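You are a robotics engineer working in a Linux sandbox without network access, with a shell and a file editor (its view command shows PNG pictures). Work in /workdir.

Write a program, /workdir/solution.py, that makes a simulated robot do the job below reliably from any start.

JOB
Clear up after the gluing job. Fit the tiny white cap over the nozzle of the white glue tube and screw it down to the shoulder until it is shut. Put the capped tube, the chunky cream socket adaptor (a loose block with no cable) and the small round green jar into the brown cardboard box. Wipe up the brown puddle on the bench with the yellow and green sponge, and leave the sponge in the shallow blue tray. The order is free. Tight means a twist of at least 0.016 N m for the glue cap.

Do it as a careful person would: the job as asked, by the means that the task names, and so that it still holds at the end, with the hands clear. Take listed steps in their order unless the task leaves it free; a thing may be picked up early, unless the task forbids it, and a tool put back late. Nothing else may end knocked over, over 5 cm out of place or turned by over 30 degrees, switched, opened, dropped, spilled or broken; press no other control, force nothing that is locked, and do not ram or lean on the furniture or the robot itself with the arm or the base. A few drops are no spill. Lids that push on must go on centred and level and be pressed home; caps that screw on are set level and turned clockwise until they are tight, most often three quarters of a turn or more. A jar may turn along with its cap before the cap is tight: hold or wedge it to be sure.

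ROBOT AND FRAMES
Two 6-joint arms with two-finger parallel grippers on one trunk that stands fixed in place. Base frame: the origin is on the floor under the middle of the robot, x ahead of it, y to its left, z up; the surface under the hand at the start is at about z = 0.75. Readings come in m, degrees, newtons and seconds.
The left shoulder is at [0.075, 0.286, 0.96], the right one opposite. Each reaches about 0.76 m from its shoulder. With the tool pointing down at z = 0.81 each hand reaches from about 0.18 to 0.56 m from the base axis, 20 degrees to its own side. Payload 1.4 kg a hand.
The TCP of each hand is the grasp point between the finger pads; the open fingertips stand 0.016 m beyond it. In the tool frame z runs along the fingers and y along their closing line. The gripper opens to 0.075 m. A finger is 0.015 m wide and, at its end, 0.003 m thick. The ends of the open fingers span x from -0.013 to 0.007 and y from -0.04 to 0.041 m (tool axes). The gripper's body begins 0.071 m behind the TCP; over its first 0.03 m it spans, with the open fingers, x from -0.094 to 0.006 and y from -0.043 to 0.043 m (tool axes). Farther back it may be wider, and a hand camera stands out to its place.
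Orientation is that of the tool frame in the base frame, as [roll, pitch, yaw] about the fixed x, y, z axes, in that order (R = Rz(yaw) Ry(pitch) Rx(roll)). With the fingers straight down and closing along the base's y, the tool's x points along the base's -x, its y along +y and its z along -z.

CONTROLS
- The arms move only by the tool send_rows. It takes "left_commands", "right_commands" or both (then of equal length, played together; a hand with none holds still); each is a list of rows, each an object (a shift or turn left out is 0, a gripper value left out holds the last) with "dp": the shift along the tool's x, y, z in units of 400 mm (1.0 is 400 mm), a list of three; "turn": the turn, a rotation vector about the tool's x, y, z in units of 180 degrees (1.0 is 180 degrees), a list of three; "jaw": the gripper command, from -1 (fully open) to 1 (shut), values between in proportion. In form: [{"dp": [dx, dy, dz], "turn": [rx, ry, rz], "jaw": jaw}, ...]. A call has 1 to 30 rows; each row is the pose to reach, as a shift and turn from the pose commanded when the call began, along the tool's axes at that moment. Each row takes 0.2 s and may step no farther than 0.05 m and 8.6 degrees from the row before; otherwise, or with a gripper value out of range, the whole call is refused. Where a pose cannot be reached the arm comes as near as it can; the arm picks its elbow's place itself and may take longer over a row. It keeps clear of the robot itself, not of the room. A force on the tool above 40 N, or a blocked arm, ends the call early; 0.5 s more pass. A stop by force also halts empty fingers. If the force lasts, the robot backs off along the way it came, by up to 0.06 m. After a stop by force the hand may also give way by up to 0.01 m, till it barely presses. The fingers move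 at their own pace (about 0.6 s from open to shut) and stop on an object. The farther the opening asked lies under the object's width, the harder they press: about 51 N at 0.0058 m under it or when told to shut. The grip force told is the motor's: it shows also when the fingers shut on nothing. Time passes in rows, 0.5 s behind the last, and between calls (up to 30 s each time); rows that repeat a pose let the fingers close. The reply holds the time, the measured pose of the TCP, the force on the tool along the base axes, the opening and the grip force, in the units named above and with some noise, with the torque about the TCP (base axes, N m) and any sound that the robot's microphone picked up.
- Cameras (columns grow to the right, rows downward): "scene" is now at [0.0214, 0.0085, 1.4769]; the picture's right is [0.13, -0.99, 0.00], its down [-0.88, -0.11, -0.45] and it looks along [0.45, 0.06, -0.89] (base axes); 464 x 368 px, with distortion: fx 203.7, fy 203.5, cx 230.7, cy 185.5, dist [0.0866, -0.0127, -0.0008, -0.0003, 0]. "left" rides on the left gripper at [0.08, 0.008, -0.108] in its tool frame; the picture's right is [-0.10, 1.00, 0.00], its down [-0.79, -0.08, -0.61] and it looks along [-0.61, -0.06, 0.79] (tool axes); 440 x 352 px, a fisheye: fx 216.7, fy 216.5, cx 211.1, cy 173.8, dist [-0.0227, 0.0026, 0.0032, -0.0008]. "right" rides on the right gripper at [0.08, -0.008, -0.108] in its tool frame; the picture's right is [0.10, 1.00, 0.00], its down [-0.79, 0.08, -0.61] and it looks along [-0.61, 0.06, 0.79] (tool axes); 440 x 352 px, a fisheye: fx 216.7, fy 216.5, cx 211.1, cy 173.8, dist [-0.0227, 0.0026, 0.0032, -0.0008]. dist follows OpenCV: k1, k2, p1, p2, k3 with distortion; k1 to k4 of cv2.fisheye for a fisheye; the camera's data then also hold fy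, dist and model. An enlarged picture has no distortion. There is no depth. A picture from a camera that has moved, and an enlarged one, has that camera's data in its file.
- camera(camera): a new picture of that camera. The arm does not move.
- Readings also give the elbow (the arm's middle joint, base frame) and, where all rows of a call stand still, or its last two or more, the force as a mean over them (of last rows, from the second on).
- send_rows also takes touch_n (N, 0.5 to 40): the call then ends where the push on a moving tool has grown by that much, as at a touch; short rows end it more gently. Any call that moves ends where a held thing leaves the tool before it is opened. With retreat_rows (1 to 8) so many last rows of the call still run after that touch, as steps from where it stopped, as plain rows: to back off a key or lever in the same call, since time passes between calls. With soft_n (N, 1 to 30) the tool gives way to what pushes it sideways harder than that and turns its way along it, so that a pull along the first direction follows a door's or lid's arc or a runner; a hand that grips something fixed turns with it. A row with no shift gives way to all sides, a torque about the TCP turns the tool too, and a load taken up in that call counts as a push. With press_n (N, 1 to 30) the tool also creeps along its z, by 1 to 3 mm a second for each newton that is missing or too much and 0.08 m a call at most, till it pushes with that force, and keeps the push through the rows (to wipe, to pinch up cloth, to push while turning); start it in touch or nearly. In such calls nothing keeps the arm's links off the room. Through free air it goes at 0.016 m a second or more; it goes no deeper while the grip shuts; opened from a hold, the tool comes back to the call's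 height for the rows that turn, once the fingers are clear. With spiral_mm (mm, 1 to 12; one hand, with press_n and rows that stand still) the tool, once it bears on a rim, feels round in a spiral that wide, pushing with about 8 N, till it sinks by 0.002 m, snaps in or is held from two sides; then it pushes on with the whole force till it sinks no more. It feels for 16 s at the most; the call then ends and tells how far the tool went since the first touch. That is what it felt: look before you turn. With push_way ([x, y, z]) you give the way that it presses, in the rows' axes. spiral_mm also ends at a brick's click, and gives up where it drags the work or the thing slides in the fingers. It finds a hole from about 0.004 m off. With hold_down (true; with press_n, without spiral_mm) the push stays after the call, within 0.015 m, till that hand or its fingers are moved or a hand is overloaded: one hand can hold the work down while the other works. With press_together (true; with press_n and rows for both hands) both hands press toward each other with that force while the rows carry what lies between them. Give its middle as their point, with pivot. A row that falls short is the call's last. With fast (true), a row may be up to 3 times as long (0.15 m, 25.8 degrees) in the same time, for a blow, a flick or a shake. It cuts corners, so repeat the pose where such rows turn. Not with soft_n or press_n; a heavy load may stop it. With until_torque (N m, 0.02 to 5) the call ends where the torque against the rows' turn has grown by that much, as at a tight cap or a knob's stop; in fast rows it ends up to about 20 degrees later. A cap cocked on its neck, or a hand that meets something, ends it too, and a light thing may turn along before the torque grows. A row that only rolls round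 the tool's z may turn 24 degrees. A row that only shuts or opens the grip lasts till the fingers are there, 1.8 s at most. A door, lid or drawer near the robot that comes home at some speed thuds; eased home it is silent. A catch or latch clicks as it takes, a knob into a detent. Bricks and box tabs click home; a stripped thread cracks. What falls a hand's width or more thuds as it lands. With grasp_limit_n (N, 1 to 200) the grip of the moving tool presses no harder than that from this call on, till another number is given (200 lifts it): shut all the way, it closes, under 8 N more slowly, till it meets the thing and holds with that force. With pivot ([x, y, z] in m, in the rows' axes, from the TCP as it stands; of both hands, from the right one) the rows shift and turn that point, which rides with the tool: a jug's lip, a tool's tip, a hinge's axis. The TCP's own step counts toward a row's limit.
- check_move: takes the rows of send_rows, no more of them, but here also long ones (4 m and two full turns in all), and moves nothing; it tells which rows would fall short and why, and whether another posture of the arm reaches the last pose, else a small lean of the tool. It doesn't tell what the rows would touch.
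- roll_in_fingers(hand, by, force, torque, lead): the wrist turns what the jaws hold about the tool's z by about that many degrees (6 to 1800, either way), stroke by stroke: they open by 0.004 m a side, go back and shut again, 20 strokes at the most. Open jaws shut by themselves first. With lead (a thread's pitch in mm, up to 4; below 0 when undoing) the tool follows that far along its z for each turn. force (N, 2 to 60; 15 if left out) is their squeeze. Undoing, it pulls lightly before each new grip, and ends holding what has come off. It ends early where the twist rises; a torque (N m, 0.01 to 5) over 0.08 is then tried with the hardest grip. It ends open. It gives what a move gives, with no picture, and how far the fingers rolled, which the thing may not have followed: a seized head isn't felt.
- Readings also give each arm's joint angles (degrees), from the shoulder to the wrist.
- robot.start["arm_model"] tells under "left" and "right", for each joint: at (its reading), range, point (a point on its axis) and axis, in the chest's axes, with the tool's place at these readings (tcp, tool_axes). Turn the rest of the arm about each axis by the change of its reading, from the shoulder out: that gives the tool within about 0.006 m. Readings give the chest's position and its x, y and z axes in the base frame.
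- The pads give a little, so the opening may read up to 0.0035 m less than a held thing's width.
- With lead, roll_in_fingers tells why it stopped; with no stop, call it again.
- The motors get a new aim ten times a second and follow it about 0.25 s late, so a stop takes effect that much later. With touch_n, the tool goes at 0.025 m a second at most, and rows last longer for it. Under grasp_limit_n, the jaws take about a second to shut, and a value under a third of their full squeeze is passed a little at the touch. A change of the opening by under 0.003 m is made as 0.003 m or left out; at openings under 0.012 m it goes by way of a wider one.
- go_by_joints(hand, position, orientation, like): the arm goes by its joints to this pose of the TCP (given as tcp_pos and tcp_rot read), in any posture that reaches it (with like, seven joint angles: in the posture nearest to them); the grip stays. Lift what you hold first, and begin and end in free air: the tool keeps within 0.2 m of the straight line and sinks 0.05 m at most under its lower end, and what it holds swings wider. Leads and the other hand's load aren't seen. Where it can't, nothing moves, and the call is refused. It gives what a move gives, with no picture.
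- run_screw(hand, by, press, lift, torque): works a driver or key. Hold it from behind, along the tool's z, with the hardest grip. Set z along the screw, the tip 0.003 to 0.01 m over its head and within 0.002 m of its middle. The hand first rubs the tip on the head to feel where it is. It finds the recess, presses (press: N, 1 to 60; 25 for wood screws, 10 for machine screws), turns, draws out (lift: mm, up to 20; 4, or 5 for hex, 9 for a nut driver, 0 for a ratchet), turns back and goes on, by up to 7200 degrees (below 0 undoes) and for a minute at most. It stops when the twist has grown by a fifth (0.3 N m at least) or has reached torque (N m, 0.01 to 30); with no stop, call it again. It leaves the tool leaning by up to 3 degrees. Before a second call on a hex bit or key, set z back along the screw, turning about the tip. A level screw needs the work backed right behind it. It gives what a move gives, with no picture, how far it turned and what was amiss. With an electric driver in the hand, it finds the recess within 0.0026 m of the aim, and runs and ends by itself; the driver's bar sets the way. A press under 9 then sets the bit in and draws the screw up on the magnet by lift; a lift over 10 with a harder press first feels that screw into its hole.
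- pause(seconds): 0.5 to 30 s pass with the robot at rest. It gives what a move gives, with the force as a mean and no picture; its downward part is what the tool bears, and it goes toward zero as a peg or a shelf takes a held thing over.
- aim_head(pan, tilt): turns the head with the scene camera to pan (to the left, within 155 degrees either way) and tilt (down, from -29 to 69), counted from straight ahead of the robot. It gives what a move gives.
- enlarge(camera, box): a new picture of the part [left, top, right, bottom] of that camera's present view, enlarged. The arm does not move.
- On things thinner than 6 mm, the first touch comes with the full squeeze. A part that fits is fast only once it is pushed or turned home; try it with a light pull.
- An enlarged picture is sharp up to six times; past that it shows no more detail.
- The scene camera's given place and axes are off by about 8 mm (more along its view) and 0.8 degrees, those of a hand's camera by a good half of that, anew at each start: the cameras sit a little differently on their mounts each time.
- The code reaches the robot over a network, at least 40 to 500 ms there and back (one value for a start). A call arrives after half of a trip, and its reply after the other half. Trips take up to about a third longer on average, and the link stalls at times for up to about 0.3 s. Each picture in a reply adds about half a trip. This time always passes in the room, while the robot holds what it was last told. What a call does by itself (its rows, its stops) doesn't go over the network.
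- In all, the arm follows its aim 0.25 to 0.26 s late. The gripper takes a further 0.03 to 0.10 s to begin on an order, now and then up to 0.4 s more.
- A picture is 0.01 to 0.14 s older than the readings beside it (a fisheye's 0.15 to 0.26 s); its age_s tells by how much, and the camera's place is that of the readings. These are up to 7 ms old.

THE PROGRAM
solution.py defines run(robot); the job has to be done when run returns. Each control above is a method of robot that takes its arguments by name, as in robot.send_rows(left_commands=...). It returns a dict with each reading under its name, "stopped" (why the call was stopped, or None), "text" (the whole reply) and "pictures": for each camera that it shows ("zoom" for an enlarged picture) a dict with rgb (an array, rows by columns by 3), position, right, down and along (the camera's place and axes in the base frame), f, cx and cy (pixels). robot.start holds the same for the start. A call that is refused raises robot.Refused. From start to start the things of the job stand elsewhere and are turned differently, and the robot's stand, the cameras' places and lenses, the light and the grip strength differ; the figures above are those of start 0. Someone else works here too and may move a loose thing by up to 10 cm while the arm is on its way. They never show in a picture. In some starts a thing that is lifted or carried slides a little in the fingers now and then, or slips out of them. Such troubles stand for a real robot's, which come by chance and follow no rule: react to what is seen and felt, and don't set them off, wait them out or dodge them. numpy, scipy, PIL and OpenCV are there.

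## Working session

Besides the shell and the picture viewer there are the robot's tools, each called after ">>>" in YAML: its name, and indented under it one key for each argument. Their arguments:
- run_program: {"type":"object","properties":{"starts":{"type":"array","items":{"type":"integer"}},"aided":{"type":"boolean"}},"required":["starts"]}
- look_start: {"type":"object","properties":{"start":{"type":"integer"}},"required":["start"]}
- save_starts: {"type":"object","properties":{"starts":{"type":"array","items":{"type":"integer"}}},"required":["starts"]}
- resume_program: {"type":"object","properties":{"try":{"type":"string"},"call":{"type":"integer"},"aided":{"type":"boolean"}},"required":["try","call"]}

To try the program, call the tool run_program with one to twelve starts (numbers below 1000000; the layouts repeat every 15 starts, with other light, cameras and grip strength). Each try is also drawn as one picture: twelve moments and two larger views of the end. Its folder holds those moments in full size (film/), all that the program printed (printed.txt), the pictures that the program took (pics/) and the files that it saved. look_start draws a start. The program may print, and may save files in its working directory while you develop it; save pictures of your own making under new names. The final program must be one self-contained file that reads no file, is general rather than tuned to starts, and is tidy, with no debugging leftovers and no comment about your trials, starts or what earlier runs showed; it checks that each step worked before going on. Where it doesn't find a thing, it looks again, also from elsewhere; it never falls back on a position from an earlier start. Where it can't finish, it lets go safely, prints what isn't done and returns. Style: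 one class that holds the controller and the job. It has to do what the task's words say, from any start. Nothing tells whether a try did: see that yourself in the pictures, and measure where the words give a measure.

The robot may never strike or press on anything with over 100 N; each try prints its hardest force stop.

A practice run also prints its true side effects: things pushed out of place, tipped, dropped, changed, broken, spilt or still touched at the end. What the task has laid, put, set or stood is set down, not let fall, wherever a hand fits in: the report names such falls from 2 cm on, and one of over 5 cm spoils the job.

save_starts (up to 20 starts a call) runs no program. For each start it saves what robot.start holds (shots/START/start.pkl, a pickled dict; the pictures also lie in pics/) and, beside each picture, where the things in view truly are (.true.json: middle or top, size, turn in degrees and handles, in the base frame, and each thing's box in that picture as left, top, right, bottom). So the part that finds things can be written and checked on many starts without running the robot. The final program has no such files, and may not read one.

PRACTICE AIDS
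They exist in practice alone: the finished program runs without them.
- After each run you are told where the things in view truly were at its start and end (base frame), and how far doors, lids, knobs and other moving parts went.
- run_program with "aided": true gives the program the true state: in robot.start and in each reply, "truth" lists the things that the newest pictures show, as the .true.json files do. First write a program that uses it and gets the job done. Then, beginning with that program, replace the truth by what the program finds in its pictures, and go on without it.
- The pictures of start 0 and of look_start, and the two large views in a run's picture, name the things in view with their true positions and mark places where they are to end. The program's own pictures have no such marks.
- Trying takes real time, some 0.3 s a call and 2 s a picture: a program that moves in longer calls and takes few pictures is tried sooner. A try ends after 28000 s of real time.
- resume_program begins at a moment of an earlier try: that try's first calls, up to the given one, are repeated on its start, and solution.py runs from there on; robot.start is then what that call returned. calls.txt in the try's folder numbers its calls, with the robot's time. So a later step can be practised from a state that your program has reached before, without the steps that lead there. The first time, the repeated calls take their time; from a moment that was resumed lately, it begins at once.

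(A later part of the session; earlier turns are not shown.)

```bash
cd /workdir/dev; cat p3_move.py p4_plan.py p5_hand.py
```

```text
    # ---- moves

    def spaced(self, start, rows, step):
        """The rows, with more of them between any that lie too far apart."""
        path, (origin, axes) = [], start
        for pos, rot, jaw in rows:
            spin = rotvec(rot @ axes.T)
            count = int(max(np.linalg.norm(pos - origin) / step, np.degrees(np.linalg.norm(spin)) / 8.4)) + 1
            path += [(origin + (pos - origin) * part, rotation(spin * part) @ axes, jaw) for part in np.arange(1, count + 1) / count]
            origin, axes = pos, rot
        return path

    def led(self, hand, angles, change, deadband):
        """The reading to aim at for this change of the joints, each led by the lag that its friction causes."""
        return self.forward(hand, angles + change + self.lag[hand] * np.clip(change / deadband, -1, 1) + JOINT_SAG)[:2]

    def glide(self, hand, *poses, step=0.03, opening=None, **options):
        """Goes through these working-frame poses in straight lines."""
        jaw = self.jaw[hand] if opening is None else 1 - 2 * opening / FULL_OPENING
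        rows, last = [], self.angles(hand)
        for pos, rot, _ in self.spaced(self.reading(hand), [(*self.as_read(hand, *pose), jaw) for pose in poses], step):
            angles, _ = self.inverse(hand, pos, rot, last)
            rows.append((*self.led(hand, last, angles - last, 0.002), jaw))
            last = angles
        return self.play(hand, self.spaced(self.command[hand], rows, 0.048), **options)

    def trim(self, hand, pos, point=(0, 0, 0), across=0.0006, along=0.0015):
        """Brings a point of the tool to a place with the shoulder and the wrist, which stick less than the elbow."""
        for _ in range(6):
            now, rot = self.pose(hand)
            error = (pos - now) @ rot - point
            if np.linalg.norm(error[:2]) < across and abs(error[2]) < along:
                break
            angles, change = self.angles(hand), np.zeros(6)
            at, _, points, axes = self.forward(hand, angles)
            effect = rot.T @ np.cross(axes, at + rot @ point - points).T
            used, rows = ([3, 4], [0, 1]) if abs(error[2]) < along else ([1, 3, 4], [0, 1, 2])
            change[used] = np.clip(np.linalg.solve(effect[np.ix_(rows, used)], error[rows]), -0.04, 0.04)
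            self.play(hand, self.spaced(self.command[hand], [(*self.led(hand, angles, change, 0.001), self.jaw[hand])], 0.048))
            short = (angles + change - self.angles(hand)) * np.sign(change) * (np.abs(change) > 0.001)
            self.lag[hand] = np.clip(self.lag[hand] + 0.4 * short, 0, 1.6 * JOINT_LAG)

    def grip(self, hand, opening, force=None):
        row = (*self.command[hand], 1 - 2 * min(opening / FULL_OPENING, 1))
        self.play(hand, [row] * 3, **({} if force is None else {'grasp_limit_n': force}))

    def travel(self, hand, pos, rot, opening=None):
        """Goes to a pose along a line in joint space, high enough that hand and load clear what stands on the way."""
        first, last, (shift, twist) = self.angles(hand), self.solve(hand, pos, rot)[0], self.offset[hand]
        parts = np.linspace(0, 1, int(np.abs(last - first).max() / 0.13) + 3)
        way, rots = self.forward(hand, first + (last - first) * parts[:, None])[:2]
        way, rots, body, load = way + shift, rots @ twist, hand_points(FULL_OPENING), self.load[hand]
        if load:
            body = np.r_[body, (footprint(load.name) - load.pos) @ load.rot]
        body = body @ np.swapaxes(rots, 1, 2)
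        floor = (self.ground(way[:, None] + body, load and load.name) + 0.028 - body[..., 2]).max()
        way[:, 2] = np.maximum(way[0, 2] + (way[-1, 2] - way[0, 2]) * parts, floor)
        self.glide(hand, *[(way[0], rots[0])] * 2, *zip(way, rots), step=0.04)
        self.expect(hand, last)
        self.glide(hand, (pos, rot), opening=opening)
        self.check_load(hand)

    def lift(self, hand):
        """Opens fingers that hold no load, and rises a little."""
        if not self.load[hand] and self.jaw[hand] > 0.9:
            self.grip(hand, self.width(hand) + 0.015)
        pos, rot = self.pose(hand)
        self.glide(hand, (np.r_[pos[:2], min(pos[2] + 0.04, 1.0)], rot), step=0.015)

    def park(self, hand):
        """Takes a hand out of the head's view, and lets its aim start afresh from there."""
        pos, rot = PARK[hand]
        if np.linalg.norm(self.pose(hand)[0] - pos) > 0.04:
            if self.head is None:
                self.glide(hand, (pos, rot), step=0.04)
            else:
                self.travel(hand, pos, rot)
            self.command[hand] = self.reading(hand)
            self.call('go_by_joints', hand=hand, position=self.state[hand + '_tcp_pos'],
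                      orientation=self.state[hand + '_tcp_rot'], like=self.state[hand + '_joint angles'])

    # ---- planning

    def ground(self, points, ignore):
        """The height of what stands under each point or near it."""
        height = BENCH + 0.14 * (sample(self.to_tall, plan_pixels(points)) < 0.02)
        for name, thing in self.things.items():
            beyond = np.abs((points - thing.pos) @ turn(UP, thing.yaw)) - np.array(SIZE[name]) / 2
            near = (beyond[..., :2].max(-1) < 0.025) & (name != ignore)
            height = np.maximum(height, near * (thing.pos[2] + SIZE[name][2]))
        return height

    def clearance(self, points, ignore=()):
        """How far each set of points stays from the things on the bench."""
        gaps = [block_distance(points, name, thing) for name, thing in self.things.items() if name not in ignore]
        tall = sample(self.to_tall, plan_pixels(points))
        return np.min(gaps + [np.hypot(tall, np.maximum(points[..., 2] - BENCH - 0.14, 0))], 0).min(-1)

    def strain(self, hand, pos, rot, opening, ignore=(), rise=0.07):
        """Cost of working at each of these poses: it grows near other things and near the limits of the joints."""
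        cost = 0.0
        for lift in (0, rise):
            angles, reached = self.solve(hand, pos + UP * lift, rot)
            room = np.degrees(np.abs(self.arm[hand].limits - angles[..., None]).min(-1))
            cost = cost + np.where(reached, 0, 100) + (np.maximum([8, 8, 28, 8, 8, 15] - room, 0) ** 2).sum(-1) / 500
        points = pos[..., None, :] + hand_points(opening) @ np.swapaxes(rot, -1, -2)
        gap = np.minimum(self.clearance(points, ignore), points[..., 16:, 2].min(-1) - BENCH)
        return cost + (np.maximum(0.02 - gap, 0) / 0.01) ** 3

    def holds(self, name, upright):
        """Tool poses that take a thing, in the thing's frame, and the cost of their lean."""
        yaws = np.arange(0, 360, 20) if name in ('jar', 'cap') else (0,) if upright and name == 'tube' else (0, 180)
        leans = ((0,), (0,)) if upright else (np.arange(-32, 33, 8), (-8, -4, 0, 4, 8))
        yaw, pitch, roll, rise = (grid.ravel() for grid in np.meshgrid(yaws, *leans, (0, 0.01) if name == 'sponge' else 0))
        rot = turn(UP, yaw) @ DOWN @ turn((1, 0, 0), roll) @ turn((0, 1, 0), pitch)
        lowest = (hand_points(SIZE[name][1])[[0, 1, 8, 9]] @ np.swapaxes(rot, 1, 2))[..., 2].min(-1)
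        pos = (GRIPS[name].along, 0, 0) + UP * (GRIPS[name].height + rise - lowest)[:, None]
        return pos, rot, (pitch / 20) ** 2 + (roll / 7) ** 2 + 200 * rise

    def best_holds(self, hand, name, upright=False):
        """A few good holds on a thing where it lies, the best first."""
        thing, (pos, rot, cost) = self.things[name], self.holds(name, upright)
        ignore = (name, 'adaptor') if thing.pos[2] > BENCH + 0.02 else (name,)
        cost = cost + self.strain(hand, *carried(thing.pos, thing.yaw, pos, rot), GRIPS[name].opening, ignore)
        return [SimpleNamespace(name=name, pos=pos[k], rot=rot[k], cost=cost[k]) for k in np.argsort(cost)[:20]]

    def best_place(self, hand, hold, places):
        """The best of the places (positions, turns, costs) for a thing that is held so, with the cost."""
        pos, yaw, cost = places
        opening = GRIPS[hold.name].most + 0.005
        ignore = (hold.name, 'tray') if hold.name == 'sponge' else (hold.name,)
        cost = cost + self.strain(hand, *carried(pos, yaw, hold.pos, hold.rot), opening, ignore)
        return SimpleNamespace(pos=pos[cost.argmin()], yaw=yaw[cost.argmin()], cost=cost.min())

    def best_hold(self, hand, name, places):
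        """The hold that serves best both to take a thing and to set it at one of the places."""
        holds = self.best_holds(hand, name)
        for hold in holds:
            hold.cost += self.best_place(hand, hold, places).cost
        return min(holds, key=lambda hold: hold.cost)

    def roomy(self, name, pos, yaws, margin):
        """All pairs of these positions and turns at which a thing fits, with their outlines and a cost for tight ones."""
        pos, yaw = np.repeat(pos, len(yaws), 0), np.tile(yaws, len(pos))
        points = pos[:, None] + footprint(name) @ np.swapaxes(turn(UP, yaw), 1, 2) + UP * 0.008
        gap = self.clearance(points, (name,))
        fits = gap > min(0.006, gap.max() - 0.002)
        return pos[fits], yaw[fits], points[fits], (np.maximum(margin - gap[fits], 0) / 0.008) ** 2

    def bench_places(self, name, near):
        """Free places on the bare bench, the nearer to a point the better."""
        grid = plan_points(np.argwhere(self.room[::25, ::25] > SIZE[name][1] / 2 + 0.008)[:, ::-1] * 25)
        grid = grid[np.argsort(np.linalg.norm(grid - near, axis=1))[:160]]
        pos, yaw, points, cost = self.roomy(name, grid, np.arange(0, 360, 30.0), 0.03)
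        edge = sample(self.room, plan_pixels(points)).min(-1)
        cost = cost + (np.maximum(0.02 - edge, 0) / 0.008) ** 2 + 4 * np.linalg.norm(pos - near, axis=1)
        best = np.argsort(cost)[:900]
        return pos[best], yaw[best], cost[best]

    def box_places(self, name):
        """Free places on the floor of the box, the farther from its middle the better, which leaves room for more."""
        box = self.things['box']
        local = np.array([(x, y, 0.003) for x in np.linspace(-0.063, 0.063, 15) for y in np.linspace(-0.048, 0.048, 13)])
        yaws = box.yaw + np.arange(0, 360, 30 if name == 'jar' else 90)
        pos, yaw, points, cost = self.roomy(name, box.pos + local @ turn(UP, box.yaw).T, yaws, 0.016)
        inside = (np.abs((points - box.pos) @ turn(UP, box.yaw))[..., :2] < np.array(SIZE['box'][:2]) / 2).all((1, 2))
        return pos, yaw, cost + 100 * ~inside - 12 * np.linalg.norm(pos - box.pos, axis=1)

    def tray_places(self):
        tray = self.things['tray']
        return np.array([tray.pos + UP * 0.002] * 2), tray.yaw + np.array([0, 180]), np.zeros(2)

    # ---- taking and setting down

    def check_load(self, hand):
        load = self.load[hand]
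        if load and not GRIPS[load.name].least < self.width(hand) < GRIPS[load.name].most:
            raise RuntimeError('the %s is not held well' % load.name)

    def sight(self, hand, name):
        """Checks with the hand's camera that a thing is still where it was, and notes its exact place."""
        old = self.things[name]
        view = self.look(hand, old.pos + UP * SIZE[name][2] / 2)
        if name == 'cap':
            pos, _, match = fit_round(self.hand_view(hand, old.pos, 40), CAP_STANDING, old.pos, UP, (0.003, 0.003, 0), 0,
                                      scale=0.06)
            new = SimpleNamespace(pos=pos, yaw=old.yaw, match=match)
        else:
            new = fit_thing(view, name, old.pos, old.yaw)
            new.yaw = old.yaw if name == 'jar' else new.yaw
        moved = np.linalg.norm(new.pos - old.pos)
        near, lenience = (0.002, 0.6) if name == 'cap' else (0.003, 0.35)
        if new.match < LEAST_MATCH[name] * (lenience if moved < near else 1) or moved > 0.012:
            raise RuntimeError('the %s is not where it was' % name)
        self.things[name] = new
        return new

    def pick(self, hand, hold):
        """Takes a thing with this hold and lifts it a little."""
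        name, opening, force = hold.name, GRIPS[hold.name].opening, GRIPS[hold.name].force
        if hold.cost > 30:
            raise RuntimeError('the %s hand has no way to take the %s' % (hand, name))
        if not self.sightings[hand]:
            self.calibrate(hand)
        thing = self.things[name]
        pos, rot = carried(thing.pos, thing.yaw, hold.pos, hold.rot)
        self.travel(hand, pos + UP * 0.07, rot, opening)
        thing = self.sight(hand, name)
        pos, rot = carried(thing.pos, thing.yaw, hold.pos, hold.rot)
        self.glide(hand, (pos + UP * (SIZE[name][2] + 0.006), rot), step=0.02)
        thing = self.sight(hand, name)
        pos, rot = carried(thing.pos, thing.yaw, hold.pos, hold.rot)
        self.glide(hand, (pos + UP * (SIZE[name][2] + 0.003), rot), (pos + UP * 0.002, rot), step=0.012)
        if np.linalg.norm(self.pose(hand)[0] - pos) > 0.011:
            raise RuntimeError('something is in the way at the %s' % name)
        for rise in (0, 0.004):  # fingers that stay too wide have caught what lies under the thing
            self.trim(hand, pos + UP * rise, across=0.0006 if name == 'cap' else 0.0015)
            self.grip(hand, 0, force)
            if self.width(hand) < GRIPS[name].most:
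                break
            self.grip(hand, opening)
        if not GRIPS[name].least < self.width(hand) < GRIPS[name].most:
            raise RuntimeError('the fingers have missed the %s' % name)
        pos, rot = self.pose(hand)
        level, closing = turn(UP, thing.yaw), hold.rot[:, 1]
        local = (pos - thing.pos) @ level
        self.load[hand] = SimpleNamespace(name=name, pos=local - closing * ((local - hold.pos) @ closing), rot=level.T @ rot,
                                          home=np.r_[thing.pos[:2], BENCH])
        self.packed.pop(name, None)
        self.glide(hand, (pos + UP * 0.025, rot), step=0.012)
        self.check_load(hand)

    def put(self, hand, place):
        """Sets the hand's load down at a place, lets go and rises."""
        load = self.load[hand]
        pos, rot = carried(place.pos, place.yaw, load.pos, load.rot)
        self.glide(hand, (np.r_[pos[:2], self.pose(hand)[0][2]], rot), (pos + UP * 0.015, rot), step=0.02)
        self.glide(hand, (pos, rot), step=0.006)
        self.check_load(hand)
        if self.pose(hand)[0][2] - pos[2] > 0.024:  # more than the load can have slid in the fingers
            raise RuntimeError('something is in the way under the %s' % load.name)
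        self.grip(hand, GRIPS[load.name].most + 0.005)
        self.things[load.name], self.load[hand] = SimpleNamespace(pos=place.pos, yaw=place.yaw), None
        pos, rot = self.pose(hand)
        for rise in (0.013, 0.022) if load.name == 'sponge' else ():  # the fingers can open wide only above the tray's rim
            self.glide(hand, (pos + UP * rise, rot), step=0.006)
            self.grip(hand, FULL_OPENING)
            if self.width(hand) > FULL_OPENING - 0.002:
                break
            self.grip(hand, GRIPS['sponge'].most + 0.005)
        self.glide(hand, (pos + UP * 0.075, rot), step=0.015)

    def put_on_bench(self, hand, places):
        load = self.load[hand]
        place = self.best_place(hand, load, places)
        pos, rot = carried(place.pos, place.yaw, load.pos, load.rot)
        self.travel(hand, pos + UP * 0.025, rot)
        self.look(hand, place.pos)
        self.put(hand, place)

    def unhidden(self, hand, view):
        """The mask of the part of a hand's picture that neither the hand nor its load hides."""
        (pos, rot), load = self.pose(hand), self.load[hand]
        block = pos + (corners(load.name, ORIGIN) - load.pos) @ load.rot @ rot.T
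        hidden = np.uint8(likeness(view, 'black') > 0.5)
        cv2.fillConvexPoly(hidden, cv2.convexHull(np.int32(project(view, (block[:, None] + block) / 2)).reshape(-1, 2)), 1)
        return 1 - np.float32(cv2.dilate(hidden, np.ones((9, 9)), borderType=cv2.BORDER_CONSTANT, borderValue=1))

    def sight_container(self, hand, name):
        """Finds the box or the tray past the hand's load, first where it was and then all round there."""
        old, view = self.things[name], self.look(hand)
        seen = self.unhidden(hand, view)
        new = fit_thing(view, name, old.pos, old.yaw, seen)
        if new.match < 0.62:
            steps = np.linspace(-0.08, 0.08, 5)
            fits = [fit_thing(view, name, old.pos + (x, y, 0), old.yaw, seen) for x in steps for y in steps]
            new = max([new] + fits, key=lambda fit: fit.match - np.linalg.norm(fit.pos - old.pos))
        if new.match < LEAST_MATCH[name]:
            raise RuntimeError('the %s is not where it was' % name)
        self.things[name] = new
        self.place_packed()
        return new

    def put_into(self, hand, container, places):
        """Sets the hand's load down in the box or the tray, wherever that has got to."""
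        load = self.load[hand]
        for _ in range(4):
            old, place = self.things[container], self.best_place(hand, load, places())
            if place.cost > 30:
                break
            pos, rot = carried(place.pos, place.yaw, load.pos, load.rot)
            over, height = old.pos - 0.022 * rot[:, 0], pos[2] + SIZE[container][2] + 0.025
            if container == 'box':  # only an upright hand sees enough of its rim
                over, height, rot = (old.pos + pos) / 2, height + 0.04 * np.hypot(*rot[:2, 2]), frame(-UP, rot[:, 0])
            self.travel(hand, np.r_[over[:2], height], rot)
            new = self.sight_container(hand, container)
            if np.linalg.norm(new.pos - old.pos) < 0.015 and abs(new.yaw - old.yaw) < 8:
                place.pos = new.pos + turn(UP, new.yaw - old.yaw) @ (place.pos - old.pos)
                place.yaw += new.yaw - old.yaw
                return self.put(hand, place)
        raise RuntimeError('the %s cannot be set into the %s' % (load.name, container))

    def within_reach(self, hand, name, upright=False):
        """Whether the hand can take a thing where it lies. If not, either hand moves it to where it can."""
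        hold = self.best_holds(hand, name, upright)[0]
        if hold.cost < 2.2:
            return True
        pos, yaw, cost = self.bench_places(name, np.r_[self.things[name].pos[:2], BENCH])
        taking = [self.strain(hand, *carried(pos, yaw, *local), GRIPS[name].opening, (name,))
                  for local in list(zip(*self.holds(name, True)[:2]))[:2]]
        cost = cost + 2 * np.min(taking, 0)
        best = np.argsort(cost)[:250]
        places = pos[best], yaw[best], cost[best]
        holds = {helper: self.best_hold(helper, name, places) for helper in HANDS}
        helper = min(HANDS, key=lambda helper: holds[helper].cost)
        if hold.cost < min(holds[helper].cost, 10):
            return True
        self.pick(helper, holds[helper])
        self.put_on_bench(helper, places)
        return False

    def pack(self, name):
        """Puts a thing into the box."""
        if not self.load['left']:
            if not self.within_reach('left', name):
                return
            self.pick('left', self.best_hold('left', name, self.box_places(name)))
        self.put_into('left', 'box', lambda: self.box_places(name))
        self.note_packing(name)
```

```bash
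cd /workdir/dev; cat p6_wipe.py p7_cap.py p8_run.py
```

```text
    # ---- wiping

    def strokes(self, hold):
        """The sponge's turn and the corners of a loop along which it covers the puddle, with the cost."""
        yaws = np.arange(0, 360, 15.0)
        level = turn(UP, yaws)
        local = self.puddle @ level
        low, high = local.min(1), local.max(1)
        reach = np.maximum((high - low) / 2 - (0.032, 0.0, 0.0), (0.005, 0.03, 0.0))
        loop = ((low + high)[:, None] / 2 + reach[:, None] * [(-1, -1, 0), (-1, 1, 0), (1, 1, 0), (1, -1, 0)]) @ np.swapaxes(level, 1, 2)
        points = loop[:, :, None] + (footprint('sponge') @ np.swapaxes(level, 1, 2))[:, None] + UP * 0.008
        cost = self.strain('right', *carried(loop, np.repeat(yaws[:, None], 4, 1), hold.pos, hold.rot), 0.05, ('sponge',), 0.03)
        cost = (cost + (np.maximum(0.03 - self.clearance(points, ('sponge',)), 0) / 0.012) ** 3).max(1)
        return yaws[cost.argmin()], loop[cost.argmin()], cost.min()

    def wipe(self):
        holds = self.best_holds('right', 'sponge')
        for hold in holds:
            hold.cost += self.strokes(hold)[2] + self.best_place('right', hold, self.tray_places()).cost
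        self.pick('right', min(holds, key=lambda hold: hold.cost))
        load = self.load['right']
        yaw, loop, cost = self.strokes(load)
        if cost > 20:
            raise RuntimeError('there is no room to wipe')
        way, rot = carried(loop, yaw, load.pos, load.rot)
        self.travel('right', way[0] + UP * 0.02, rot)
        self.look('right', loop.mean(0))
        self.glide('right', (way[0] - UP * 0.004, rot), step=0.008)
        self.glide('right', *[(pos - UP * 0.005, rot) for pos in [*way[1:], way[0]] * 4], step=0.016)
        self.glide('right', (way[0] + UP * 0.025, rot), step=0.012)
        self.check_load('right')
        self.put_sponge_away()

    def put_sponge_away(self):
        if not self.load['right']:
            self.pick('right', self.best_hold('right', 'sponge', self.tray_places()))
        self.put_into('right', 'tray', self.tray_places)

    # ---- capping

    def in_tool(self, hand, base, axis):
        pos, rot = self.pose(hand)
        return (base - pos) @ rot, axis @ rot

    def from_tool(self, hand, base, axis):
        pos, rot = self.pose(hand)
        return pos + rot @ base, rot @ axis

    def fit_held(self, view, shape, base, axis, across, depth, tilt, gaps, least):
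        """Fits a round body whose place is known so well across the line of sight and along it."""
        spread = (frame(base - view.pos, view.rot[:, 0]) * (*np.broadcast_to(across, 2), depth)).T
        base, axis, match = fit_round(view, shape, base, axis, spread, tilt, gaps)
        if match < least:
            raise RuntimeError('the tube or its cap is not seen where it should be')
        return base, axis

    def present_tube(self):
        """Holds the tube nozzle up where the right hand can work on it, and looks how it sits in the fingers."""
        load = self.load['left']
        spots = STATION + np.array([(x, y, 0) for x in np.linspace(-0.04, 0.06, 6) for y in np.linspace(-0.06, 0.04, 6)])
        rots = np.array([turn(np.cross(UP, out), 12) @ frame(out, -UP) for out in (spots - self.arm['left'].points[0]) * (1, 1, 0)])
        tail = spots[:, None] + (footprint('tube') - load.pos) @ load.rot @ np.swapaxes(rots, 1, 2)
        cost = self.strain('left', spots, rots, 0.04, ('tube',), 0) + (np.maximum(0.03 - self.clearance(tail, ('tube',)), 0) / 0.01) ** 3
        room = sample(self.room, plan_pixels(spots)[None])[0]
        if 'cap' in self.things:
            cost += (np.maximum(0.11 - np.linalg.norm((spots - self.things['cap'].pos)[:, :2], axis=1), 0) / 0.02) ** 2
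        best = (cost + 10 * np.linalg.norm(spots - STATION, axis=1) - 40 * np.minimum(room, 0.06)).argmin()
        self.travel('left', spots[best], rots[best])
        self.nozzle = (TUBE_RIM - load.pos) @ load.rot, TUBE_AXIS @ load.rot
        base, axis = self.from_tool('left', *self.nozzle)
        view = self.hand_view('left', base + axis * 0.01, 45)
        shape = NOZZLE_BELOW if 'cap' in self.things else TUBE_BELOW
        base, axis = self.fit_held(view, shape, base, axis, (0.001, 0.004), 0.0005, (2, 0.5), (0.0006, 0.0003), 0.3)
        self.nozzle, self.link = self.in_tool('left', base, axis), None
        out = unit(rots[best][:, 2] * (1, 1, 0))
        self.things['upright'] = SimpleNamespace(pos=np.r_[base[:2], base[2] + 0.03 - SIZE['upright'][2]] - out * 0.06,
                                                 yaw=np.degrees(np.arctan2(out[1], out[0])))

    def sight_tube(self, bare):
        """Finds the tube's rim with both hands' cameras, and with it how their ideas of the working frame differ.

        Returns the two pictures, and the rim and the axis for the right hand. Bare tells that the nozzle is in view.
        """
        base, axis = self.from_tool('left', *self.nozzle)
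        below = self.hand_view('left', base + axis * 0.018, 37)
        base, axis = self.fit_held(below, NOZZLE_BELOW if bare else TUBE_BELOW, base, axis, (0.0005, 0.0015), 0.0001,
                                   (1 if bare else 0.3, 0), (0.0005, 0.0003), 0.35)
        self.nozzle = self.in_tool('left', base, axis)
        if self.link is None:
            above = self.hand_view('right', base + axis * 0.02, 55)
            self.link = self.fit_held(above, SHOULDER, base, axis, 0.009, 0.009, 0, (0.002, 0.0007), 0.5)[0] - base, np.zeros(3)
        else:
            above = self.hand_view('right', base + self.link[0] + axis * 0.018, 37)
        rim, upward = self.fit_held(above, NOZZLE_ABOVE if bare else SHOULDER, base + self.link[0], unit(axis + self.link[1]),
                                    0.002, 0.0001, 4 if bare else 0, (0.0008, 0.0003), 0.4)
        if np.linalg.norm(upward - axis) > 0.09:  # the tube has tipped in the fingers, which shows best from above
            self.nozzle, axis = self.in_tool('left', base, upward), upward
        self.link = rim - base, upward - axis
        return above, below, rim, upward

    def sight_nozzle(self, stage):
        """Where the neck's top and axis are for the right hand, and the cap's axis."""
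        above, below, rim, axis = self.sight_tube(stage < 3)
        mouth, cap_axis = self.from_tool('right', *self.cap)
        if stage < 3:
            mouth, cap_axis = self.fit_held(above, CAP_HELD, mouth, cap_axis, 0.0008, 0.0002, (0.4, 1.5), (0.0005, 0.0003), 0.3)
            self.cap = self.in_tool('right', mouth, cap_axis)
        if 0 < stage < 4:  # the left camera tells the right one's error in depth
            guess = mouth - self.link[0]
            seen = self.fit_held(below, CAP_MOUTH, guess, unit(cap_axis - self.link[1]), 0.002, 0.0001, 1, (0.001, 0.0003), 0.4)[0]
            depth, sight = unit(rim - above.pos), unit(seen - below.pos)
            across = np.cross(depth, sight)
            error = depth * (np.cross(guess - seen, sight) @ across) / (across @ across)
            rim, self.link = rim + error, (self.link[0] + error, self.link[1])
        return rim + axis * NECK_TOP, axis, cap_axis

    def seat_cap(self):
        """Brings the cap over the nozzle and lowers it onto the neck in steps, looking before each."""
        load = self.load['right']
        self.cap = (-UP * CAP_SUNK - load.pos) @ load.rot, UP @ load.rot
        self.hover(self.cap[0][2] + 0.042)
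        for stage, height in enumerate((0.021, 0.017, 0.009, 0.003, 0.001, -0.002)):
            neck, axis, cap_axis = self.sight_nozzle(stage)
            rot, lean = self.pose('right')[1], np.cross(cap_axis, axis)
            rot = rotation(lean) @ rot if np.linalg.norm(lean) > 0.02 else rot
            self.glide('right', (neck + axis * height - rot @ self.cap[0], rot), step=0.01)
            self.trim('right', neck + axis * height, self.cap[0], 0.0004, 0.0015 if height > 0 else 0.004)
            for hand in HANDS:
                self.check_load(hand)
        self.load['right'], self.to_turn = None, 360
        del self.things['cap']

    def hover(self, height, opening=None):
        """Brings the right hand over the held tube's rim, along its axis."""
        base, axis = self.from_tool('left', *self.nozzle)
        self.travel('right', base + axis * height, frame(-axis, heading(-120)), opening)
        self.look('right', base - UP * 0.08)

    def roll(self, degrees, sink=0.0, **options):
        """Turns the right tool clockwise about the cap's axis."""
        (pos, rot), parts = self.pose('right'), np.linspace(0, 1, int(abs(degrees) / 7.5) + 2)[1:]
        rots = rot @ turn(UP, degrees * parts)
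        way = pos + (rot - rots) @ self.cap[0] + np.outer(parts, rot[:, 2]) * sink
        return self.glide('right', *zip(way, rots), **options)

    def cap_stands_proud(self, view):
        """Whether a picture of the left camera plainly shows a gap between the cap and the shoulder."""
        base, axis = self.from_tool('left', *self.nozzle)
        spread = frame(axis, view.rot[:, 0]).T * [[0.0007], [0.00001], [0.002]]
        mouth, _, match = fit_round(view, CAP_SIDE, base + axis * CAP_LOOSE, axis, spread, 0.5, (0.0006, 0.0002))
        return match > 0.6 and -0.0004 < (mouth - base) @ axis - CAP_LOOSE < 0.002

    def face_cap(self):
        """Brings the open right fingers to either side of the cap's cone. Returns the left camera's picture."""
        point = self.cap[0] * (1, 1, 0) + UP * (CONE_HOLD + PITCH * np.clip(self.to_turn / 360, 0, 1))
        for _ in range(4):
            _, below, rim, _ = self.sight_tube(False)
            pos, rot = self.pose('right')
            far = np.linalg.norm(pos + rot @ point - rim) > 0.003
            if far:
                self.glide('right', (rim - rot @ point, rot), step=0.01)
            self.trim('right', rim, point, along=0.001)
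            if not far:
                break
        return below

    def take_cone(self):
        """Grips the cap's cone, whose width there tells how far the right camera is out in depth."""
        for _ in range(4):
            self.grip('right', 0, 35)
            excess = self.width('right') - CONE_WIDTH
            self.link = self.link[0] - self.camera_pose('right')[1][:, 2] * np.clip(excess, -0.002, 0.005), self.link[1]
            if -0.0025 < excess < 0.004:
                return
            self.grip('right', CAP_OPENING)
            self.face_cap()
        self.to_turn = None
        raise RuntimeError('the cap is not on the nozzle')

    def screw_cap(self):
        """Turns the cap, stroke by stroke, until it is down and the twist has stopped it three times there."""
        start, stops = self.pose('right')[1] @ turn(UP, -25), 0
        for stroke in range(16):
            before = self.pose('right')[1]
            stopped = self.roll(75 if stroke else 50, 0.0005, until_torque=TIGHT_TWIST * (1 if self.to_turn < 120 else 2))
            self.to_turn -= np.degrees(rotvec(before.T @ self.pose('right')[1])[2])
            stops = stops + (1 if self.to_turn < 60 else 0.4) if stopped else max(stops - 1, 0)
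            self.check_load('left')
            self.grip('right', CAP_OPENING)
            self.roll(np.degrees(rotvec(self.pose('right')[1].T @ start)[2]))
            below = self.face_cap()
            if stops >= 3 and not self.cap_stands_proud(below):
                return
            self.take_cone()
        raise RuntimeError('the cap does not get tight')

    def close_tube(self):
        if self.to_turn is None:
            self.seek('cap')
        if not all(self.within_reach(hand, name, True) for hand, name in zip(HANDS, ('tube', 'cap')) if name in self.things):
            return
        self.pick('left', self.best_holds('left', 'tube', True)[0])
        self.present_tube()
        if 'cap' in self.things:
            self.pick('right', self.best_holds('right', 'cap', True)[0])
            self.seat_cap()
        else:  # a cap that is nowhere on the bench is felt for on the nozzle
            self.cap, self.to_turn = (UP * (CONE_HOLD - CAP_SHUT), -UP), 360 if self.to_turn is None else self.to_turn
            self.hover(0.075, CAP_OPENING)
            self.face_cap()
            self.take_cone()
        self.screw_cap()
        self.tight = True
        self.lift('right')
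        self.park('right')
        del self.things['upright']
        self.pack('tube')

    # ---- the job

    def chores(self):
        """What is still to do, in order: its wording, the things that it needs and the step that does it."""
        chores = [(len(self.puddle), 'wipe up the puddle', ('sponge', 'tray'), self.wipe),
                  (not self.inside('sponge', 'tray'), 'leave the sponge in the tray', ('sponge', 'tray'), self.put_sponge_away),
                  (not self.tight, 'cap the tube', ('tube',), self.close_tube)]
        chores += [(name not in self.packed, 'put the %s into the box' % name, (name, 'box'), lambda name=name: self.pack(name))
                   for name in CARGO]
        return [chore[1:] for chore in chores if chore[0]]

    def seek(self, name):
        """Looks with the hands' cameras, from several places, for a thing that the head has not seen."""
        for hand, side in (('right', -0.12), ('right', -0.36), ('left', 0.12), ('left', 0.36)):
            if name in self.things:
                break
            if not self.sightings[hand]:
                self.calibrate(hand)
            spot = np.array([0.44, side, BENCH])
            self.travel(hand, spot + UP * 0.17, frame(-UP, (0, side, 0)), FULL_OPENING)
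            view = self.look(hand, spot)
            if name == 'cap':
                image, seen = top_view(view)
                self.find_cap(overhead(image, view.pos), cv2.erode(np.uint8(seen), np.ones((41, 41))) * (self.room > 0.006))
            elif thing := locate(view, name):
                self.things[name] = thing
                if name in CARGO:
                    self.note_packing(name)
            if name in self.things or abs(side) > 0.3:
                self.park(hand)

    def let_go(self):
        """Sets down what the hands still hold, and takes them clear."""
        for hand in reversed(HANDS):
            load = self.load[hand]
            try:
                if load and self.width(hand) > GRIPS[load.name].least / 2:
                    self.lift(hand)
                    self.put_on_bench(hand, self.bench_places(load.name, load.home))
            except (RuntimeError, self.robot.Refused) as trouble:
                print('Setback:', trouble)
            self.load[hand] = None
            self.lift(hand)
            self.park(hand)
            self.things.pop('upright', None)

    def run(self):
        attempts = Counter()
        while attempts[None] < 3:
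            wording = None
            try:
                self.survey()
                todo = [chore for chore in self.chores() if attempts[chore[0]] < 7]
                if not todo:
                    break
                wording, needs, step = todo[0]
                attempts[wording] += 1
                for name in needs:
                    self.seek(name)
                    if name not in self.things:
                        raise RuntimeError('the %s is not found' % name)
                if wording in [chore[0] for chore in self.chores()]:
                    step()
            except (RuntimeError, self.robot.Refused) as trouble:
                print('Setback:', trouble)
                attempts[None] += wording is None
                self.let_go()
        for wording, _, _ in self.chores():
            print('Not done:', wording)
```

```bash
cd /workdir/dev; cat dev.py; cat sm.py; cat mk.sh rs.sh e13.py; ls /workdir/runs | tail -20
```

```text
import pickle, time
np.set_printoptions(suppress=True, precision=4, linewidth=200)
def mm(v): return np.round(np.asarray(v) * 1000, 1)
TNAMES = {'tube': 'screen glue tube', 'cap': 'glue cap', 'adaptor': 'cream socket adaptor', 'jar': 'flux jar', 'sponge': 'sponge', 'tray': 'parts tray', 'box': 'box for repaired phones'}
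LOG = open('log.txt', 'w', buffering=1)
def log(*a): print(*a, file=LOG)
MAX_SETBACKS = 4
class Dev(Job):
    count = 0
    def __init__(self, robot):
        self.truth = {}
        self.note(robot.start)
        super().__init__(robot)
    def note(self, reply):
        for t in reply.get('truth') or []:
            if 'centre' in t: self.truth[t['name']] = t
    def call(self, control, **a):
        r = super().call(control, **a)
        self.count += 1
        self.note(r)
        if control not in ('enlarge', 'camera', 'aim_head'):
            for h in [h for h in HANDS if h + '_commands' in a or a.get('hand') == h]:
                p, R = self.reading(h)
                log('#%d %.0fs %s %s' % (self.count, r['clock'], control[:4], h[0]), len(a.get(h + '_commands', ())), 'at', mm(self.pose(h)[0]), 'F', r[h + '_ft_force'], 'w', r[h + '_width'], r[h + '_gripper_force'], r['stopped'] or '', {k: v for k, v in a.items() if 'commands' not in k and control == 'send_rows'} or '')
            extra = [l for l in r['text'].split('\n') if not l.startswith(('left_', 'right_', 'left joints', 'right joints', 'chest', 'head', 'clock'))]
            if extra: log('    TEXT', extra)
        return r
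    def register(self, hand, view):
        before = self.offset[hand]
        ok = super().register(hand, view)
        log('  reg', hand, ok and self.matched, mm(self.offset[hand][0]), 'change', mm(self.offset[hand][0] - before[0]), np.degrees(rotvec(before[1].T @ self.offset[hand][1])).round(1))
        self.keep(hand[0], view=SimpleNamespace(**{k: v for k, v in vars(view).items() if k != 'likeness'}), hand=hand)
        return ok
    def fit_fingers(self, hand, view):
        r = super().fit_fingers(hand, view); log('  fingers', hand, mm(r[0]), round(r[1], 2)); return r
    def survey(self):
        self.checkpoint(); t0 = time.time(); super().survey()
        log('SURVEY #%d %.0fs' % (self.count, time.time() - t0), ' '.join('%s %d,%d%s %.0f q%.2f' % (n[:3], *mm(t.pos[:2]), '^' * bool(t.pos[2] > 0.77), t.yaw, getattr(t, 'match', 0)) for n, t in self.things.items()), 'wet', len(self.puddle), 'packed', list(self.packed))
        self.keep('survey', plan=self.plan.rgb, head=self.head)
    def sight(self, hand, name):
        old = self.things[name]; t = super().sight(hand, name)
        log('  sight', name, mm(t.pos - old.pos), '%.1f q%.2f' % (t.yaw - old.yaw, t.match)); return t
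    def sight_container(self, hand, name):
        old = self.things[name]; t = super().sight_container(hand, name)
        log('  sight', name, mm(t.pos - old.pos), '%.1f q%.2f' % (t.yaw - old.yaw, t.match)); return t
    def pick(self, hand, hold):
        log('PICK', hand, hold.name, 'cost %.1f' % hold.cost, 'z', hold.rot[:, 2].round(2), 'x', hold.rot[:, 0].round(2)); super().pick(hand, hold); self.tr(hold.name)
    def put(self, hand, place):
        name = self.load[hand].name
        log('PUT', hand, name, mm(place.pos), '%.0f cost %.1f' % (place.yaw, place.cost)); super().put(hand, place)
    def fit_held(self, view, shape, base, axis, across, depth, tilt, gaps, least):
        spread = (frame(base - view.pos, view.rot[:, 0]) * (*np.broadcast_to(across, 2), depth)).T
        b, a, q = fit_round(view, shape, base, axis, spread, tilt, gaps)
        names = {k: v for k, v in globals().items() if k.startswith(('SHOULDER', 'NOZZLE', 'CAP_', 'TUBE_B'))}
        tag = next((k for k, v in names.items() if v is shape), 'BODY')
        LOG.write(' |%s q%.2f %.1f %.0fd' % (tag[:8], q, 1000 * np.linalg.norm(b - base), np.degrees(np.linalg.norm(a - axis))) + '\n' * (not self.link_ok()))
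        im = vars(view).setdefault('drawn', view.rgb.copy()); num = vars(view).setdefault('num', '%03d%s' % (self.count, tag[:3]))
        p, o, sg = round_body(view, b[None], a[None], shape)
        for u, g in zip(project(view, p[0]), sg): cv2.circle(im, tuple(np.int32(np.round(u))), 1, {1: (255, 0, 0), -1: (0, 0, 255), 0: (0, 200, 0)}[g], -1)
        cv2.imwrite('m%s.png' % num, im[..., ::-1])
        pickle.dump(dict(view=SimpleNamespace(**{k: v for k, v in vars(view).items() if k != 'drawn'}), args=(shape, base, axis, across, depth, tilt, gaps), out=(b, a, q)), open('f%03d_%s.pkl' % (self.count, tag), 'wb'))
        if q < least: raise RuntimeError('the tube or its cap is not seen where it should be')
        return b, a
    def sight_nozzle(self, stage):
        neck, axis, cap_axis = super().sight_nozzle(stage); gap = self.from_tool('right', *self.cap)[0] - neck
        log('  STAGE', stage, 'h %.1f' % (gap @ axis * 1000), 'lat', mm(gap - axis * (gap @ axis)), 'tilt', np.degrees(np.cross(cap_axis, axis)).round(1), 'cap', mm(self.cap[0]), 'nozzle', mm(self.nozzle[0]), self.nozzle[1].round(2), 'link', mm(self.link[0]), self.short('cap', 'tube'), 'lag', np.degrees(self.lag['right']).round(2))
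        return neck, axis, cap_axis
    def roll(self, degrees, sink=0.0, **o):
        before = self.pose('right')[1]
        r = super().roll(degrees, sink, **o)
        if o: log('  STROKE', r, '%.0f' % np.degrees(rotvec(before.T @ self.pose('right')[1])[2]), 'w', mm(self.width('right')), self.state['right_gripper_force'], o['until_torque'], 'link', mm(self.link[0]), 'nozzle', mm(self.nozzle[0]), self.short('cap', 'tube'))
        return r
    def screw_cap(self):
        self.checkpoint(); super().screw_cap()
    def face_cap(self):
        view = super().face_cap()
        base, axis = self.from_tool('left', *self.nozzle)
        spread = frame(axis, view.rot[:, 0]).T * [[0.0007], [0.00001], [0.002]]
        mouth, _, match = fit_round(view, CAP_SIDE, base + axis * CAP_LOOSE, axis, spread, 0.5, (0.0006, 0.0002))
        log(' |H %s q%.2f' % (mm((mouth - base) @ axis) if match > 0.6 else None, match)); return view
    def seek(self, name):
        known = name in self.things; super().seek(name)
        if not known: log('SEEK', name, name in self.things)
    def let_go(self):
        import traceback; log('SETBACK #%d' % self.count, [l.split()[-1] for l in traceback.format_exc().split('\n') if l.startswith('  File')][1:], traceback.format_exc().strip().split('\n')[-1][14:90]); self.setbacks = getattr(self, 'setbacks', 0) + 1
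        if self.setbacks > MAX_SETBACKS: raise SystemExit(0)
        super().let_go()
    def keep(self, tag, **data):
        pickle.dump(dict(data, truth=dict(self.truth), pose={h: self.pose(h) for h in HANDS}, things=dict(self.things), load=dict(self.load), mount=dict(self.mount), state={k: v for k, v in self.state.items() if k not in ('pictures', 'text')}), open('k%03d_%s.pkl' % (self.count, tag), 'wb'))
    def short(self, *names):
        return ' '.join('%s %d,%d,%d y%.0f t%s' % (n, *mm(t['centre']), t.get('yaw') or 0, t.get('tilt')) for n in names for t in [self.truth.get(TNAMES[n])] if t)
    def link_ok(self): return False
    def tr(self, *names):
        for n in names:
            t = self.truth.get(TNAMES[n])
            if t: log('  truth', n, t['centre'], 'yaw', t.get('yaw'), 'tilt', t.get('tilt'), t.get('foot_top_z'))
    def checkpoint(self, **extra):
        if self.head is None: return
        vars(self.plan).pop('likeness', None)
        d = {k: v for k, v in self.__dict__.items() if k not in ('robot', 'sift')}
        pickle.dump((d, extra), open('cp%03d.pkl' % self.count, 'wb')); log('checkpoint', self.count)
    @classmethod
    def resume(cls, robot, path):
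        self = cls.__new__(cls); d, extra = pickle.load(open(path, 'rb'))
        self.__dict__.update(d); self.robot = robot; self.sift = cv2.SIFT_create(contrastThreshold=0.01)
        return self, SimpleNamespace(**extra)
import sys, glob, re
for pat in sys.argv[1:]:
  for d in sorted(glob.glob('/workdir/runs/%s*' % pat), key=lambda f: (f.split('_start')[0], int(f.split('start')[1]))):
    try: L = open(d + '/log.txt').read()
    except FileNotFoundError: continue
    out = []
    for line in L.split('\n'):
        if line.startswith('PICK'): w = line.split(); out.append('%s:%s%s' % (w[1][0].upper(), w[2][:3], '(%s)' % w[4] if float(w[4]) > 2 else ''))
        elif line.startswith('SEEK'): out.append(line[:40])
        elif line.startswith('SETBACK'): out.append('\n    !!' + re.sub(r"[',]", '', line[8:200]) + '\n   ')
        elif line.startswith('  sight') and float(line.split('q')[-1]) < 0.4: out.append('q' + line.split('q')[-1])
        elif line.startswith('  sight') and max(abs(float(v)) for v in re.search(r'\[(.*)\]', line).group(1).split()) > 20: out.append('moved' + re.sub(' +', ' ', re.search(r'\[.*\]', line).group(0)))
        elif line.startswith('  STAGE') and line.split()[1] in '2345':
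            lat = [float(v) for v in re.search(r'lat \[(.*?)\]', line).group(1).split()]; out.append('s%.1f' % sum(v * v for v in lat) ** .5)
        elif line.startswith('  STROKE'): w = line.split(); out.append('w%s:%s%s' % (w[4], w[2], '*' if w[1] == 'True' else ''))
        elif line.startswith(' |H ') and out and 'None' not in line:
            out[-1] = out[-1].split('/')[0] + '/' + line.split()[1]
        elif 'stopped in row' in line and 'TEXT' in line and 'torque grew' not in line and 'left the tool' not in line: out.append(line[:150])
    q = {}
    for tag, v in re.findall(r'\|(\w+) q(-?[\d.]+)', L): q[tag] = min(q.get(tag, 9), float(v))
    last = [l for l in L.split('\n') if l.startswith('SURVEY')]
    calls = re.findall(r'^#(\d+) (\d+)s', L, re.M)
    print(d.split('/')[-1], calls[-1] if calls else '', ' '.join(out), '| low', {k: v for k, v in q.items() if v < 0.56}, '|', re.sub(r"[',]", '', last[-1][last[-1].index('wet'):]) if last else '')
#!/bin/bash
cd /workdir/dev; cat p[0-8]_*.py dev.py "$@" > ../solution.py; python3 -m py_compile ../solution.py
#!/bin/bash
# rs.sh RUN CALL : build a solution that resumes at that checkpoint
d=$(ls -d /workdir/runs/$1* | head -1)
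printf "def run(robot):\n    job = Dev.resume(robot, '%s/cp%03d.pkl')[0]\n    ${3:-pass}\n    job.run()\n" $d $2 > /workdir/dev/e_rs.py
/workdir/dev/mk.sh e_rs.py
def run(robot):
    Dev(robot).run()
033_start2
033_start3
033_start4
033_start5
033_start6
033_start7
034_start10
034_start11
034_start13
034_start14
034_start5
034_start6
034_start8
034_start9
035_start10
035_start11
035_start12
035_start13
035_start6
035_start9
```

```bash
cd /workdir/dev; python3 sm.py 035; grep -n "STROKE" ../runs/035_start11/log.txt | cut -c1-220
```

```text
035_start6 ('288', '464') R:spo R:tub q0.33 L:tub R:cap s1.7 s1.6 s1.7 s0.5 w7.3:50/7.9 w5.7:75/7.6 w6.4:75/7.0 w5.9:75/7.0 w6.6:75 w6.2:61* w6.6:4* w6.6:3* L:ada q0.36 L:jar | low {} | wet 0 packed [tube adaptor jar]
035_start9 ('343', '625') R:spo R:tub L:tub R:cap s0.4 s0.3 s1.1 s0.4 w6.5:50/6.5 w7.4:75 w6.3:75 w6.7:75 w7.0:75 w6.8:30* w6.1:3* w5.9:4* R:ada L:ada L:jar | low {'SHOULDER': 0.42} | wet 0 packed [tube adaptor jar]
035_start10 ('536', '788') R:spo R:tub q0.35 q0.25 L:tub R:cap s0.6 s0.1 s1.1 s0.8 w6.7:50/7.1 w4.6:75 w6.7:75 w6.4:75 w6.2:75 w6.7:26* w4.6:75 w6.2:4* w5.5:31*/7.2 w6.4:5* 
    !!#348 [close_tube screw_cap screw_cap face_cap face_cap sight_tube fit_held] the tube or its cap is not seen where it should be
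    L:tub w5.3:6* w5.3:29* w5.1:29* R:ada 
    !!#463 [<lambda> pack within_reach pick pick sight sight] the adaptor is not where it was
    L:ada moved[ 0.7 23.6 0. ] L:jar 
    !!#508 [<lambda> pack put_into travel glide play] the left hand stopped: stopped in row 4 (left hand): the held thing left the
    L:jar | low {'SHOULDER': 0.36} | wet 0 packed [tube adaptor jar]
035_start11 ('480', '662') R:spo R:tub L:tub R:cap s1.1 s0.3 s0.5 s0.5 w7.6:50/8.3 w7.2:75 w7.6:75 w7.0:75 w5.8:75 w6.6:22* w5.6:8* w5.6:6* L:ada L:jar | low {'SHOULDER': 0.48} | wet 0 packed [tube adaptor jar]
035_start12 ('447', '728') R:spo R:tub q0.39 L:tub R:cap s0.3 s1.9 s0.7 s0.5 w7.7:50/7.3 w7.4:75 w7.4:75 w6.7:75 w6.6:75 w6.2:25* w6.6:3* w6.1:7* R:ada L:ada L:jar(3.1) 
    !!#326 [<lambda> pack put_into put put] something is in the way under the jar
    L:jar(3.1) 
    !!#356 [<lambda> pack put_into put put] something is in the way under the jar
    L:jar(2.5) 
    !!#386 [<lambda> pack put_into put put] something is in the way under the jar
    L:jar(2.6) 
    !!#416 [<lambda> pack put_into put put] something is in the way under the jar
    L:jar(2.6) 
    !!#447 [<lambda> pack put_into put put] something is in the way under the jar
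    | low {'SHOULDER': 0.53} | wet 0 packed [tube adaptor]
035_start13 ('330', '494') R:spo R:tub q0.28 L:tub R:cap s0.8 s0.5 s1.2 s0.7 w6.5:50 w6.0:75 w6.0:75 w6.7:75 w7.2:75 w6.0:31* w6.2:4* w6.0:6* L:ada L:jar | low {'SHOULDER': 0.48} | wet 0 packed [tube adaptor jar]
167:  STROKE False 50 w 7.6 31.1 0.07 link [-1.9  2.6  2.9] nozzle [-29.8  -0.1   3.8] cap 345,-187,908 y47 t7 tube 343,-179,845 y121 t6
180:  STROKE False 75 w 7.2 40.9 0.07 link [-1.3 -1.2  1.4] nozzle [-29.5   0.2   4.2] cap 346,-190,905 y-27 t11 tube 341,-179,843 y120 t10
214:  STROKE False 75 w 7.6 40.6 0.07 link [-1.4 -2.6  2. ] nozzle [-28.8  -0.3   4.9] cap 343,-189,897 y-101 t11 tube 339,-177,836 y120 t11
256:  STROKE False 75 w 7.0 43.9 0.07 link [-1.1 -2.7  3. ] nozzle [-28.8  -0.    4.8] cap 342,-186,889 y-173 t12 tube 338,-173,828 y120 t12
298:  STROKE False 75 w 5.8 32.7 0.035 link [-3.5 -3.5  2.3] nozzle [-28.4  -0.    5.3] cap 339,-187,884 y101 t13 tube 334,-173,824 y120 t13
341:  STROKE True 22 w 6.6 46.3 0.035 link [-4.2 -4.4  2.4] nozzle [-28.4   0.    5.2] cap 336,-185,877 y79 t14 tube 331,-170,818 y119 t14
384:  STROKE True 8 w 5.6 30.0 0.035 link [-2.5 -3.6  2.3] nozzle [-28.8  -0.2   4.8] cap 332,-177,859 y82 t15 tube 325,-160,800 y120 t16
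427:  STROKE True 6 w 5.6 33.0 0.035 link [-2.  -3.5  1.1] nozzle [-28.7  -0.2   5. ] cap 331,-180,857 y81 t18 tube 324,-160,799 y119 t20
```

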